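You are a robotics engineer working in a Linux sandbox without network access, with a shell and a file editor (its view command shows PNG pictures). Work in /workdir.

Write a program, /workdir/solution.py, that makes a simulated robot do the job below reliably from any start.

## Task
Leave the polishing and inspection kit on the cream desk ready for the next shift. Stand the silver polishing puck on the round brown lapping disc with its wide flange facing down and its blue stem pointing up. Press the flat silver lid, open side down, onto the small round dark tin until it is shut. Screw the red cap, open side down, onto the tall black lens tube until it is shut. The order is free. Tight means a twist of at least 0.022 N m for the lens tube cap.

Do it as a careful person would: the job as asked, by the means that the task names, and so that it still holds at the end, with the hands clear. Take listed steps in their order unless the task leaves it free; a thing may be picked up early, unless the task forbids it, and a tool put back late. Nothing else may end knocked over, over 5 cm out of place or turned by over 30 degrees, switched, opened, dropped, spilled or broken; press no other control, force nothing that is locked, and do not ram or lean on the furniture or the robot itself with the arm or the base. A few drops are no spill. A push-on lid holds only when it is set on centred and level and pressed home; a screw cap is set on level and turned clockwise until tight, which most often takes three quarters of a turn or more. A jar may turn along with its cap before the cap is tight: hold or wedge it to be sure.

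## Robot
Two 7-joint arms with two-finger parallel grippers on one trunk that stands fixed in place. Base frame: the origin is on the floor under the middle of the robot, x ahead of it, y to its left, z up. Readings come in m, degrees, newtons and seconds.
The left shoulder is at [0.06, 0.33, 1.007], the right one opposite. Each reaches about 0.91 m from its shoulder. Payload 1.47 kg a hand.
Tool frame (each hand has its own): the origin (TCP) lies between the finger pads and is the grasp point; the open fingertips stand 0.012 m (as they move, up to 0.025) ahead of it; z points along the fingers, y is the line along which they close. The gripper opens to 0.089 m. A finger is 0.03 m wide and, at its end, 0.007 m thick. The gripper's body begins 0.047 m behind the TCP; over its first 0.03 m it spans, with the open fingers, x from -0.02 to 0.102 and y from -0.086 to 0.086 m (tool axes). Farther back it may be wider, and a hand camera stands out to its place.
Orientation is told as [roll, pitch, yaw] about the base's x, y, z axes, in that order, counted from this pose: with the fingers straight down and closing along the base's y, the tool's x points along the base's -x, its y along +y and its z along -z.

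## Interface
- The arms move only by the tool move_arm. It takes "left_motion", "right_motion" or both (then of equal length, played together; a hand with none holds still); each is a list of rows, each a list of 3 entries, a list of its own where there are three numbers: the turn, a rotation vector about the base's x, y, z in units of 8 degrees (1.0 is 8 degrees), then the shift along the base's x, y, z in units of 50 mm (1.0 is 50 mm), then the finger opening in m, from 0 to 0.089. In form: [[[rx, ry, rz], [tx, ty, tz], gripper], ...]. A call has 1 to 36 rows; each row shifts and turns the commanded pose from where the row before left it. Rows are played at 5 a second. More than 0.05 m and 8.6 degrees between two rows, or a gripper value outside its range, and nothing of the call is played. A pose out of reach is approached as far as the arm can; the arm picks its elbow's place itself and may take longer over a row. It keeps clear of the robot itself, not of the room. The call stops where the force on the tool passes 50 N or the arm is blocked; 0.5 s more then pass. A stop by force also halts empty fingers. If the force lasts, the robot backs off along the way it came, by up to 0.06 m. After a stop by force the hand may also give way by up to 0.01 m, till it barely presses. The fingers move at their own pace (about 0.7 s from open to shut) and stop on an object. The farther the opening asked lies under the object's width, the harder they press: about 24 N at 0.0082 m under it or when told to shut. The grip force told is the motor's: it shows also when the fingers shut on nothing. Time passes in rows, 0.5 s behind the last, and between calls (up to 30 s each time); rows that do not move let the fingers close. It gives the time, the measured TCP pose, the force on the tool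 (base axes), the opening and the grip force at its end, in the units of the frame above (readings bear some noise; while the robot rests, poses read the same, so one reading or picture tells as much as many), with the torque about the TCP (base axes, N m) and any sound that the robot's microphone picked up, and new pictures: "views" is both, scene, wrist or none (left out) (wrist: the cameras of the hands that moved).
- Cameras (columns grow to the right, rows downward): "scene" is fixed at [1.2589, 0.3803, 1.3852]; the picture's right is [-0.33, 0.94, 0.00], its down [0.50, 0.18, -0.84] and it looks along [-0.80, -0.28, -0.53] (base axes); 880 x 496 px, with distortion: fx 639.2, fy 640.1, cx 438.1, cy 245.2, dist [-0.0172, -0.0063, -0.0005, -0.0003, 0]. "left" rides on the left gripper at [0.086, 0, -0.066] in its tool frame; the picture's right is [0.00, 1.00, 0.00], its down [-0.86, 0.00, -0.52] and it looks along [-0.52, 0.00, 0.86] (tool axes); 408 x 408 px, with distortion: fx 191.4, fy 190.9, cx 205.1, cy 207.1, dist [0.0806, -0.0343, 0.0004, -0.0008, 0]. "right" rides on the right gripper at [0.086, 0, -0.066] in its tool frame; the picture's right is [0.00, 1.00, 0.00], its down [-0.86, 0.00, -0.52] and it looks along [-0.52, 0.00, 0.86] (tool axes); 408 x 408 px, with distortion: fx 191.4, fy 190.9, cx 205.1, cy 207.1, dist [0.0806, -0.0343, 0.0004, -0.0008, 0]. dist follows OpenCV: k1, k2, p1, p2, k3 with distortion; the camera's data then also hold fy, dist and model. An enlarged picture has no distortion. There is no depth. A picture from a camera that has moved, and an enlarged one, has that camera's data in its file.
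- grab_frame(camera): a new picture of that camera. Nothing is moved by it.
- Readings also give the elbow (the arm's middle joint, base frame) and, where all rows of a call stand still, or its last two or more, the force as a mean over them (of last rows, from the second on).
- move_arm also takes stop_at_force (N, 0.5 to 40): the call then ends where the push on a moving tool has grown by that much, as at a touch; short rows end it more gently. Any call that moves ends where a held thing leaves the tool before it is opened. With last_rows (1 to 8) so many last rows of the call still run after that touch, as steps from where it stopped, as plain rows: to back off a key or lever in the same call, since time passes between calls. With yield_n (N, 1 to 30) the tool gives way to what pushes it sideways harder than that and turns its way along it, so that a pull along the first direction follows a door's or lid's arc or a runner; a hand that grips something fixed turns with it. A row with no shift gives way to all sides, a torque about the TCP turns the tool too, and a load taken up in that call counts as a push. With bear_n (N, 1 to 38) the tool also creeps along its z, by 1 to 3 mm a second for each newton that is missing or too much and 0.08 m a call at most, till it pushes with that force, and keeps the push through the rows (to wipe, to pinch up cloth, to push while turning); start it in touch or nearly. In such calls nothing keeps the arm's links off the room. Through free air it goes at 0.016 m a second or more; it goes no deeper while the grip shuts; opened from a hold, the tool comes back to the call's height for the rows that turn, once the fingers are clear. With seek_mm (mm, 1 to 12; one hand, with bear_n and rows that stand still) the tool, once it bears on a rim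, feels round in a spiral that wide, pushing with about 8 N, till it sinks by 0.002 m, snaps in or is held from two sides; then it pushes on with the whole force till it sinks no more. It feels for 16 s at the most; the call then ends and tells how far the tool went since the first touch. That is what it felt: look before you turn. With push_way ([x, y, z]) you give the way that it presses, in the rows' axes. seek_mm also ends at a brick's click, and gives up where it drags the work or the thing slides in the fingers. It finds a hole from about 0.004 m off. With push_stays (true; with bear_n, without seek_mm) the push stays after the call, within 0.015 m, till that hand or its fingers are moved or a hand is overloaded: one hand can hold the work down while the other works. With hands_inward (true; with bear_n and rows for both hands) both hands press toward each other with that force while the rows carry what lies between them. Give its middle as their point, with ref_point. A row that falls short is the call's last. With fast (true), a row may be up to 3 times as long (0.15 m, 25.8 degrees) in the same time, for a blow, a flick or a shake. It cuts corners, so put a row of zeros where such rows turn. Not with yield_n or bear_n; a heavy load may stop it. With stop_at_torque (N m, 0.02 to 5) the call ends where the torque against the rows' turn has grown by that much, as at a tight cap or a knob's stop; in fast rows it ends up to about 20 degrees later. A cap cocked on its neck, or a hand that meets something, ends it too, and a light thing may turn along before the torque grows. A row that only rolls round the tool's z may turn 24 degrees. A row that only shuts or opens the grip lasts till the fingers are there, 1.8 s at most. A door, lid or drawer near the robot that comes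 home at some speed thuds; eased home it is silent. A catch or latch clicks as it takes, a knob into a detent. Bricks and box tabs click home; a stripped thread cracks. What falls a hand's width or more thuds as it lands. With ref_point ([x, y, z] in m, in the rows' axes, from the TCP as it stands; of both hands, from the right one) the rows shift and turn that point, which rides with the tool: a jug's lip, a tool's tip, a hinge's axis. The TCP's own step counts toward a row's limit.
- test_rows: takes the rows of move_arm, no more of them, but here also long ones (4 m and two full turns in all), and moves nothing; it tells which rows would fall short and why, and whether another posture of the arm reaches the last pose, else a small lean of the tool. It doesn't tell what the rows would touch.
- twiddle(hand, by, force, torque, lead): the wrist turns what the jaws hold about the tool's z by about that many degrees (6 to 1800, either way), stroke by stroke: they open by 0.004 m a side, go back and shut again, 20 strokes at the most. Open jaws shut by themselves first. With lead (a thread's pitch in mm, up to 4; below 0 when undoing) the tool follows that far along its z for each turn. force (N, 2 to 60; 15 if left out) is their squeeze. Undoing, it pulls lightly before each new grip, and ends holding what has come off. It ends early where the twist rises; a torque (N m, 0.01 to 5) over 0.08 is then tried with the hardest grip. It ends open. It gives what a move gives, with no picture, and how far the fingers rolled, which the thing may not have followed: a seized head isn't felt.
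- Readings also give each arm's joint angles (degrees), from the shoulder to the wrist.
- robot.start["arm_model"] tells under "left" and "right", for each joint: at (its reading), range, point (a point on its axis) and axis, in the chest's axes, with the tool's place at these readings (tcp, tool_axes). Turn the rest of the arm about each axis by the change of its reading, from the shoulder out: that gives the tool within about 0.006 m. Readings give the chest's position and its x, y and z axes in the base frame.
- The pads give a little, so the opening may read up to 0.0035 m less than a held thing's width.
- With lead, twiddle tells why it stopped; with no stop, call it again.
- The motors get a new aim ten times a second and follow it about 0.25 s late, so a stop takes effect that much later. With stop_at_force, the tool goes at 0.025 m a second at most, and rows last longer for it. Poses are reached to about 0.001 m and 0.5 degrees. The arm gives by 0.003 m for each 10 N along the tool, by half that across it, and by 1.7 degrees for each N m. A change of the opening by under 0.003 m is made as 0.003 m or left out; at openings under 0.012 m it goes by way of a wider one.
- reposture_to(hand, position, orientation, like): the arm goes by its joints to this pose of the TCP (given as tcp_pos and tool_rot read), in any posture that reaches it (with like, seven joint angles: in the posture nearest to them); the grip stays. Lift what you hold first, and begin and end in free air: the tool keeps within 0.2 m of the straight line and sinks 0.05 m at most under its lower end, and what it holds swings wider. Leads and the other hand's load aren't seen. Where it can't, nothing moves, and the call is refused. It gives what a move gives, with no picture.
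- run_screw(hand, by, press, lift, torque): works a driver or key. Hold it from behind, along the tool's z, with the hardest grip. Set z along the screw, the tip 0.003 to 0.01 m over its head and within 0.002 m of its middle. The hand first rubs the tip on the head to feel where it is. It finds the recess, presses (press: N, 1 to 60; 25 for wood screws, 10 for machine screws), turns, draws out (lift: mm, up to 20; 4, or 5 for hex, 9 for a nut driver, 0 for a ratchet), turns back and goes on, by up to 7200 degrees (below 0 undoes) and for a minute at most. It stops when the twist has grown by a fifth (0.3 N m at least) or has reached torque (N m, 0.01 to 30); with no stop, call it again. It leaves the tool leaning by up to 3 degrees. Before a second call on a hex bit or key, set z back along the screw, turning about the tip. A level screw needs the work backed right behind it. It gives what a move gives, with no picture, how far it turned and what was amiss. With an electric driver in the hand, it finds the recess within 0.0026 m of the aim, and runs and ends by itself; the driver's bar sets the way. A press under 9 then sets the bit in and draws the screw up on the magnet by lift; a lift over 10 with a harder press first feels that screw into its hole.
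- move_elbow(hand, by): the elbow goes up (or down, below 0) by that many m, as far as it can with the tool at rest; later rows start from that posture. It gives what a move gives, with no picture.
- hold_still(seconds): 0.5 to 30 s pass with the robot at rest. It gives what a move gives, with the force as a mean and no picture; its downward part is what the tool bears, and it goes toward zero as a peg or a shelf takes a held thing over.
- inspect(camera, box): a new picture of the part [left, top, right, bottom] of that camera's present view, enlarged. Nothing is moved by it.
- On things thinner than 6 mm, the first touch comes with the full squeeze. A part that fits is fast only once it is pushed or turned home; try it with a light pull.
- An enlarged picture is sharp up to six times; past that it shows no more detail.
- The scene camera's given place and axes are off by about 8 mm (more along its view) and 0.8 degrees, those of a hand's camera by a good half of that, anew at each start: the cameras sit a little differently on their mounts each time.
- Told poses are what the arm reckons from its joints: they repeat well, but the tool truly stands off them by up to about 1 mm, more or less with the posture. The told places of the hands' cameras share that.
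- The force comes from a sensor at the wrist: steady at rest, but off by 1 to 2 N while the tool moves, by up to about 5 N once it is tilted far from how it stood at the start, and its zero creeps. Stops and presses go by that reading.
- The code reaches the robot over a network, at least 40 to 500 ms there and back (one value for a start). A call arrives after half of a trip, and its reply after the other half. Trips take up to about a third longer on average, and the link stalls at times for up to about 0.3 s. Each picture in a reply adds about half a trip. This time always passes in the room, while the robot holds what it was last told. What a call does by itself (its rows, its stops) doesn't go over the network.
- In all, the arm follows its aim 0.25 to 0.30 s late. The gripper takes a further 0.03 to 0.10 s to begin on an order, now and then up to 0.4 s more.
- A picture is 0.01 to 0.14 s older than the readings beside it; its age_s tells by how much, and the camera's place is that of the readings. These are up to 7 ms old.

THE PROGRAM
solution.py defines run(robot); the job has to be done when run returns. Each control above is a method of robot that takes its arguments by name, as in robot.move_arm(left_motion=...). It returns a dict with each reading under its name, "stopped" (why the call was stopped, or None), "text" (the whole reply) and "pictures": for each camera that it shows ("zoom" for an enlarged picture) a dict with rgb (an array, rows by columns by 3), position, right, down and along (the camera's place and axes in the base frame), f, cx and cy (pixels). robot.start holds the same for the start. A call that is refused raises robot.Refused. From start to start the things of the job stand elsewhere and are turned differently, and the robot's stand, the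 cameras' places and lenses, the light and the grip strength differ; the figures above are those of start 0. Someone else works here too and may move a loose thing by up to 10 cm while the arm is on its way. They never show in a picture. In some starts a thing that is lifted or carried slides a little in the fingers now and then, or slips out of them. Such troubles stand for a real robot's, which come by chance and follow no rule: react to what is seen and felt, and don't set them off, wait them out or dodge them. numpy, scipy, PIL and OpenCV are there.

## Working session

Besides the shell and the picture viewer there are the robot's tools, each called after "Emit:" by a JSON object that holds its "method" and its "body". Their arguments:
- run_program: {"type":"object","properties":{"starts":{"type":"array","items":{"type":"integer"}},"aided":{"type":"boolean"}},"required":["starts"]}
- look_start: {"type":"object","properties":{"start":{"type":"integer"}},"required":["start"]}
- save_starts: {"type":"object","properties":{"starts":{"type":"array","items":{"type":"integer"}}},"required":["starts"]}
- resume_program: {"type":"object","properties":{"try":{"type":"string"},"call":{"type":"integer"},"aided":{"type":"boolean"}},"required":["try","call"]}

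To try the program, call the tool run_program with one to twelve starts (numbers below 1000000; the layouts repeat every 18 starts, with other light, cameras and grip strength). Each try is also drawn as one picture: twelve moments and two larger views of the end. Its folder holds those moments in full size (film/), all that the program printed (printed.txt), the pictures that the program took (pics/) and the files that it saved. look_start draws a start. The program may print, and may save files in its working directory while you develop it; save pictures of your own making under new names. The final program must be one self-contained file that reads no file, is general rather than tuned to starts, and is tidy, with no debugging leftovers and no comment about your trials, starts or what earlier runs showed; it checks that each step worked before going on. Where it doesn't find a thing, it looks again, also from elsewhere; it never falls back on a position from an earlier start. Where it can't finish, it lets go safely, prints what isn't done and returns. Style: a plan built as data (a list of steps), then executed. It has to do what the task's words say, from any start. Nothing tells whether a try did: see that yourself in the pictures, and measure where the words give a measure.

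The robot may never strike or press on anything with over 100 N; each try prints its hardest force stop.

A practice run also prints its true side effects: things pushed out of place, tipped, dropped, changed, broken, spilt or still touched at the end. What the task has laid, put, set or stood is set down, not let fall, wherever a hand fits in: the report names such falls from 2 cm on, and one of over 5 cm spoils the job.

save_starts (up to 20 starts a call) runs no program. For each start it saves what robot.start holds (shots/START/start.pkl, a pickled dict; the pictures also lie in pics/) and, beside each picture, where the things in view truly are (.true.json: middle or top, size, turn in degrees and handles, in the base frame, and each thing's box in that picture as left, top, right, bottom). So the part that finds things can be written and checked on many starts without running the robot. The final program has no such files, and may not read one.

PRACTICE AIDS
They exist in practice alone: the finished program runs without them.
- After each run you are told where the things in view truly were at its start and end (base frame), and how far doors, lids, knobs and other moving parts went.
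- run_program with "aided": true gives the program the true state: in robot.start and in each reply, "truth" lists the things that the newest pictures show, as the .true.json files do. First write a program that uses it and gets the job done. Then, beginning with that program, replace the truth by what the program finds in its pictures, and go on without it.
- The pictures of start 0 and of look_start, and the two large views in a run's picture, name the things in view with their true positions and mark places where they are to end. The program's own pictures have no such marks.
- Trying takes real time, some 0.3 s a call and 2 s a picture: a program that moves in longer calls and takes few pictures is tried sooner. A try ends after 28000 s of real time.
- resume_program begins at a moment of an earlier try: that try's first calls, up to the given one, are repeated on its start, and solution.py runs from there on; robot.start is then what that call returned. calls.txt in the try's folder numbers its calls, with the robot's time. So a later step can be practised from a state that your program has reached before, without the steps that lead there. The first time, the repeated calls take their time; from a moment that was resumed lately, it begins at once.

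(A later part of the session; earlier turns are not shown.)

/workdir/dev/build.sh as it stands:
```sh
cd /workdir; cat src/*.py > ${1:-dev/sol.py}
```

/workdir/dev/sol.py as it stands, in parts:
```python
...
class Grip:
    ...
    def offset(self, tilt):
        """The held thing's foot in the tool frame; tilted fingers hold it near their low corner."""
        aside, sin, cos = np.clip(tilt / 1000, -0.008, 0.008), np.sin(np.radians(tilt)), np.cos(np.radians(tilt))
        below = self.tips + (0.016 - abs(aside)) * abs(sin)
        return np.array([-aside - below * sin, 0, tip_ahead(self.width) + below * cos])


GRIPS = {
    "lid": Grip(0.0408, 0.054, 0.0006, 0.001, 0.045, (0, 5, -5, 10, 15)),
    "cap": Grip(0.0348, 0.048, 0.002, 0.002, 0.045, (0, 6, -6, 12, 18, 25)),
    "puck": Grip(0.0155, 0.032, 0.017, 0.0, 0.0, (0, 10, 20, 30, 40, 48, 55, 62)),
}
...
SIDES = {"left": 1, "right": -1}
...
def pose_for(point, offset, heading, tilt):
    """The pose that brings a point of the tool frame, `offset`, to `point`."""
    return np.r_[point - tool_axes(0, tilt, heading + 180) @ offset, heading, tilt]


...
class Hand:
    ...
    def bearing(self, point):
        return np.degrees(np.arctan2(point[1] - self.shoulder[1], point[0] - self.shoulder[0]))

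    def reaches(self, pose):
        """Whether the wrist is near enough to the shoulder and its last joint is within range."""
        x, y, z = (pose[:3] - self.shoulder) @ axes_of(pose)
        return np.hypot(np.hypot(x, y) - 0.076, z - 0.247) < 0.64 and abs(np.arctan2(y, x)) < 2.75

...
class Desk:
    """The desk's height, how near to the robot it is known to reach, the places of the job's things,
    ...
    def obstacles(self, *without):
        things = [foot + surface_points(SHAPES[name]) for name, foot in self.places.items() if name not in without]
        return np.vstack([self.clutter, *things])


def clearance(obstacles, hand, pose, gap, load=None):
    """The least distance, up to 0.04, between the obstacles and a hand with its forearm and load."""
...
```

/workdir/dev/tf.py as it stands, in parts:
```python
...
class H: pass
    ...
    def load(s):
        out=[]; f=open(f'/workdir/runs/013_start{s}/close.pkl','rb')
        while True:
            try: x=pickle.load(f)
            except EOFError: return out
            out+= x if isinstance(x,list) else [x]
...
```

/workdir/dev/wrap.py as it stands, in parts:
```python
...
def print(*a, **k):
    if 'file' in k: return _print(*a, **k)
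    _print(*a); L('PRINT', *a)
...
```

View /workdir/dev/end045.png

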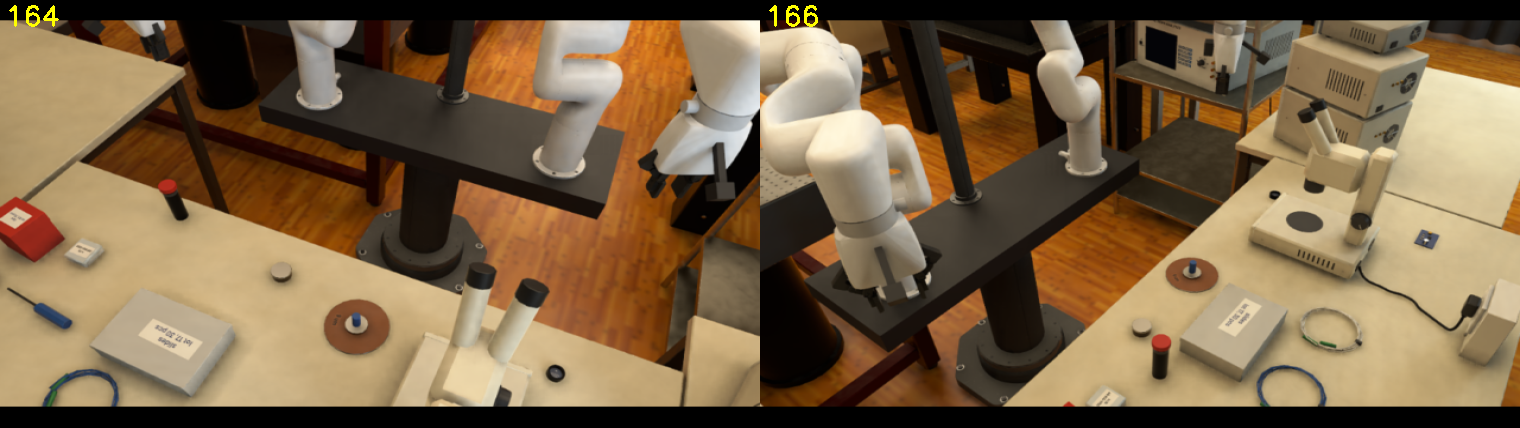

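```bash
cd /workdir && grep -n "" runs/045_start165/calls.txt | sed -n 150,175p | cut -d: -f2 | tr '\n' '|'; echo; ls runs/045_start165/pics/*.png | xargs -n1 basename | sed -n 80,140p | tr '\n' ' '; cat > dev/t18.py <<'E'
import sys, glob, pickle
sys.path.insert(0, '/workdir/dev')
from sol import *
class H(Hand):
    def __init__(s, name):
        s.name, s.side = name, SIDES[name]; s.shoulder = np.array([0.06, 0.33 * s.side, 1.007]); s.load = None
_, _, d = pickle.load(open('runs/044_start147/digest2.pkl', 'rb')); desk = Desk(); vars(desk).update(d)
foot = np.array([0.598, -0.542, desk.height]); obs = desk.obstacles('cap'); h = H('right'); g = GRIPS['cap']
print('tilt: best room mm (heading) for openings 48 / 42')
for tilt in (0, 6, -6, 12, -12, 18, -18, 25, -25, 32, 40, 48, 55, 62):
    out = []
    for gap in (0.048, 0.042):
        r = [(round(1000 * clearance(obs, h, p, gap), 1), round(p[3])) for sw in range(-150, 151, 5) for p in [pose_for(foot, g.offset(tilt), h.bearing(foot) + sw, tilt)] if h.reaches(p)]
        out.append(max(r, default=None))
    print(tilt, out)
near = obs[np.linalg.norm((obs - foot)[:, :2], axis=1) < 0.13]
im = np.full((520, 520, 3), 255, np.uint8)
for p in near[np.argsort(near[:, 2])]:
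    c = int(np.clip((p[2] - desk.height) / 0.11, 0, 1) * 255); cv2.circle(im, (int(260 - (p[1] - foot[1]) * 2000), int(260 - (p[0] - foot[0]) * 2000)), 4, (255 - c, 80, c), -1)
cv2.circle(im, (260, 260), 35, (0, 160, 0), 2); cv2.imwrite('dev/o.png', im)
E
sh dev/build.sh; python3 dev/t18.py
```

```text
150 261.3 s move_arm|151 264.4 s move_arm|152 267.7 s move_arm|153 268.5 s move_arm|154 269.9 s move_arm|155 273.6 s move_arm|156 276.9 s move_arm|157 278.0 s reposture_to|158 280.2 s reposture_to|159 282.6 s move_arm|160 282.7 s grab_frame|161 284.8 s move_arm|162 284.9 s grab_frame|163 286.3 s move_arm|164 286.4 s grab_frame|165 287.8 s move_arm|166 287.9 s grab_frame|167 289.2 s move_arm|168 289.4 s grab_frame|169 290.8 s move_arm|170 290.9 s grab_frame|171 292.2 s move_arm|172 292.3 s grab_frame|173 293.6 s move_arm|174 293.8 s grab_frame|175 296.1 s move_arm|
265_left.png 269_right.png 271_right.png 273_right.png 275_right.png 277_right.png 279_right.png 281_right.png 284_right.png 289_left.png 291_left.png 293_left.png 295_left.png 297_left.png 299_left.png 301_left.png 303_left.png 307_right.png 309_right.png 312_right.png 314_right.png 316_right.png 318_right.png 320_right.png 322_right.png 327_left.png 329_left.png 331_left.png 333_left.png 335_left.png 337_left.png 339_left.png 341_left.png 345_right.png 347_right.png 349_right.png 352_right.png 354_right.png 356_right.png 358_right.png 360_right.png 365_left.png 367_left.png 369_left.png 371_left.png 373_left.png 375_left.png 377_left.png 379_left.png 383_right.png 385_right.png 387_right.png 390_right.png 392_right.png 394_right.png 396_right.png 398_right.png 403_left.png 405_left.png 407_left.png 409_left.png tilt: best room mm (heading) for openings 48 / 42
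0 [(np.float64(0.0), 128), (np.float64(0.0), 128)]
6 [(np.float64(0.0), 128), (np.float64(0.0), 128)]
-6 [(np.float64(0.0), 128), (np.float64(0.0), 128)]
12 [(np.float64(0.0), 128), (np.float64(0.0), 128)]
-12 [(np.float64(0.0), 128), (np.float64(0.0), 128)]
18 [(np.float64(0.0), 128), (np.float64(0.0), 128)]
-18 [(np.float64(0.0), 128), (np.float64(0.0), 128)]
25 [(np.float64(0.0), 128), (np.float64(0.0), 128)]
-25 [(np.float64(0.0), 128), (np.float64(0.0), 128)]
32 [(np.float64(0.3), -77), (np.float64(0.0), 128)]
40 [(np.float64(0.3), -82), (np.float64(0.0), 108)]
48 [(np.float64(0.0), 98), (np.float64(0.0), 98)]
55 [(np.float64(0.0), 93), (np.float64(0.0), 93)]
62 [(np.float64(0.0), 88), (np.float64(0.0), 88)]
```

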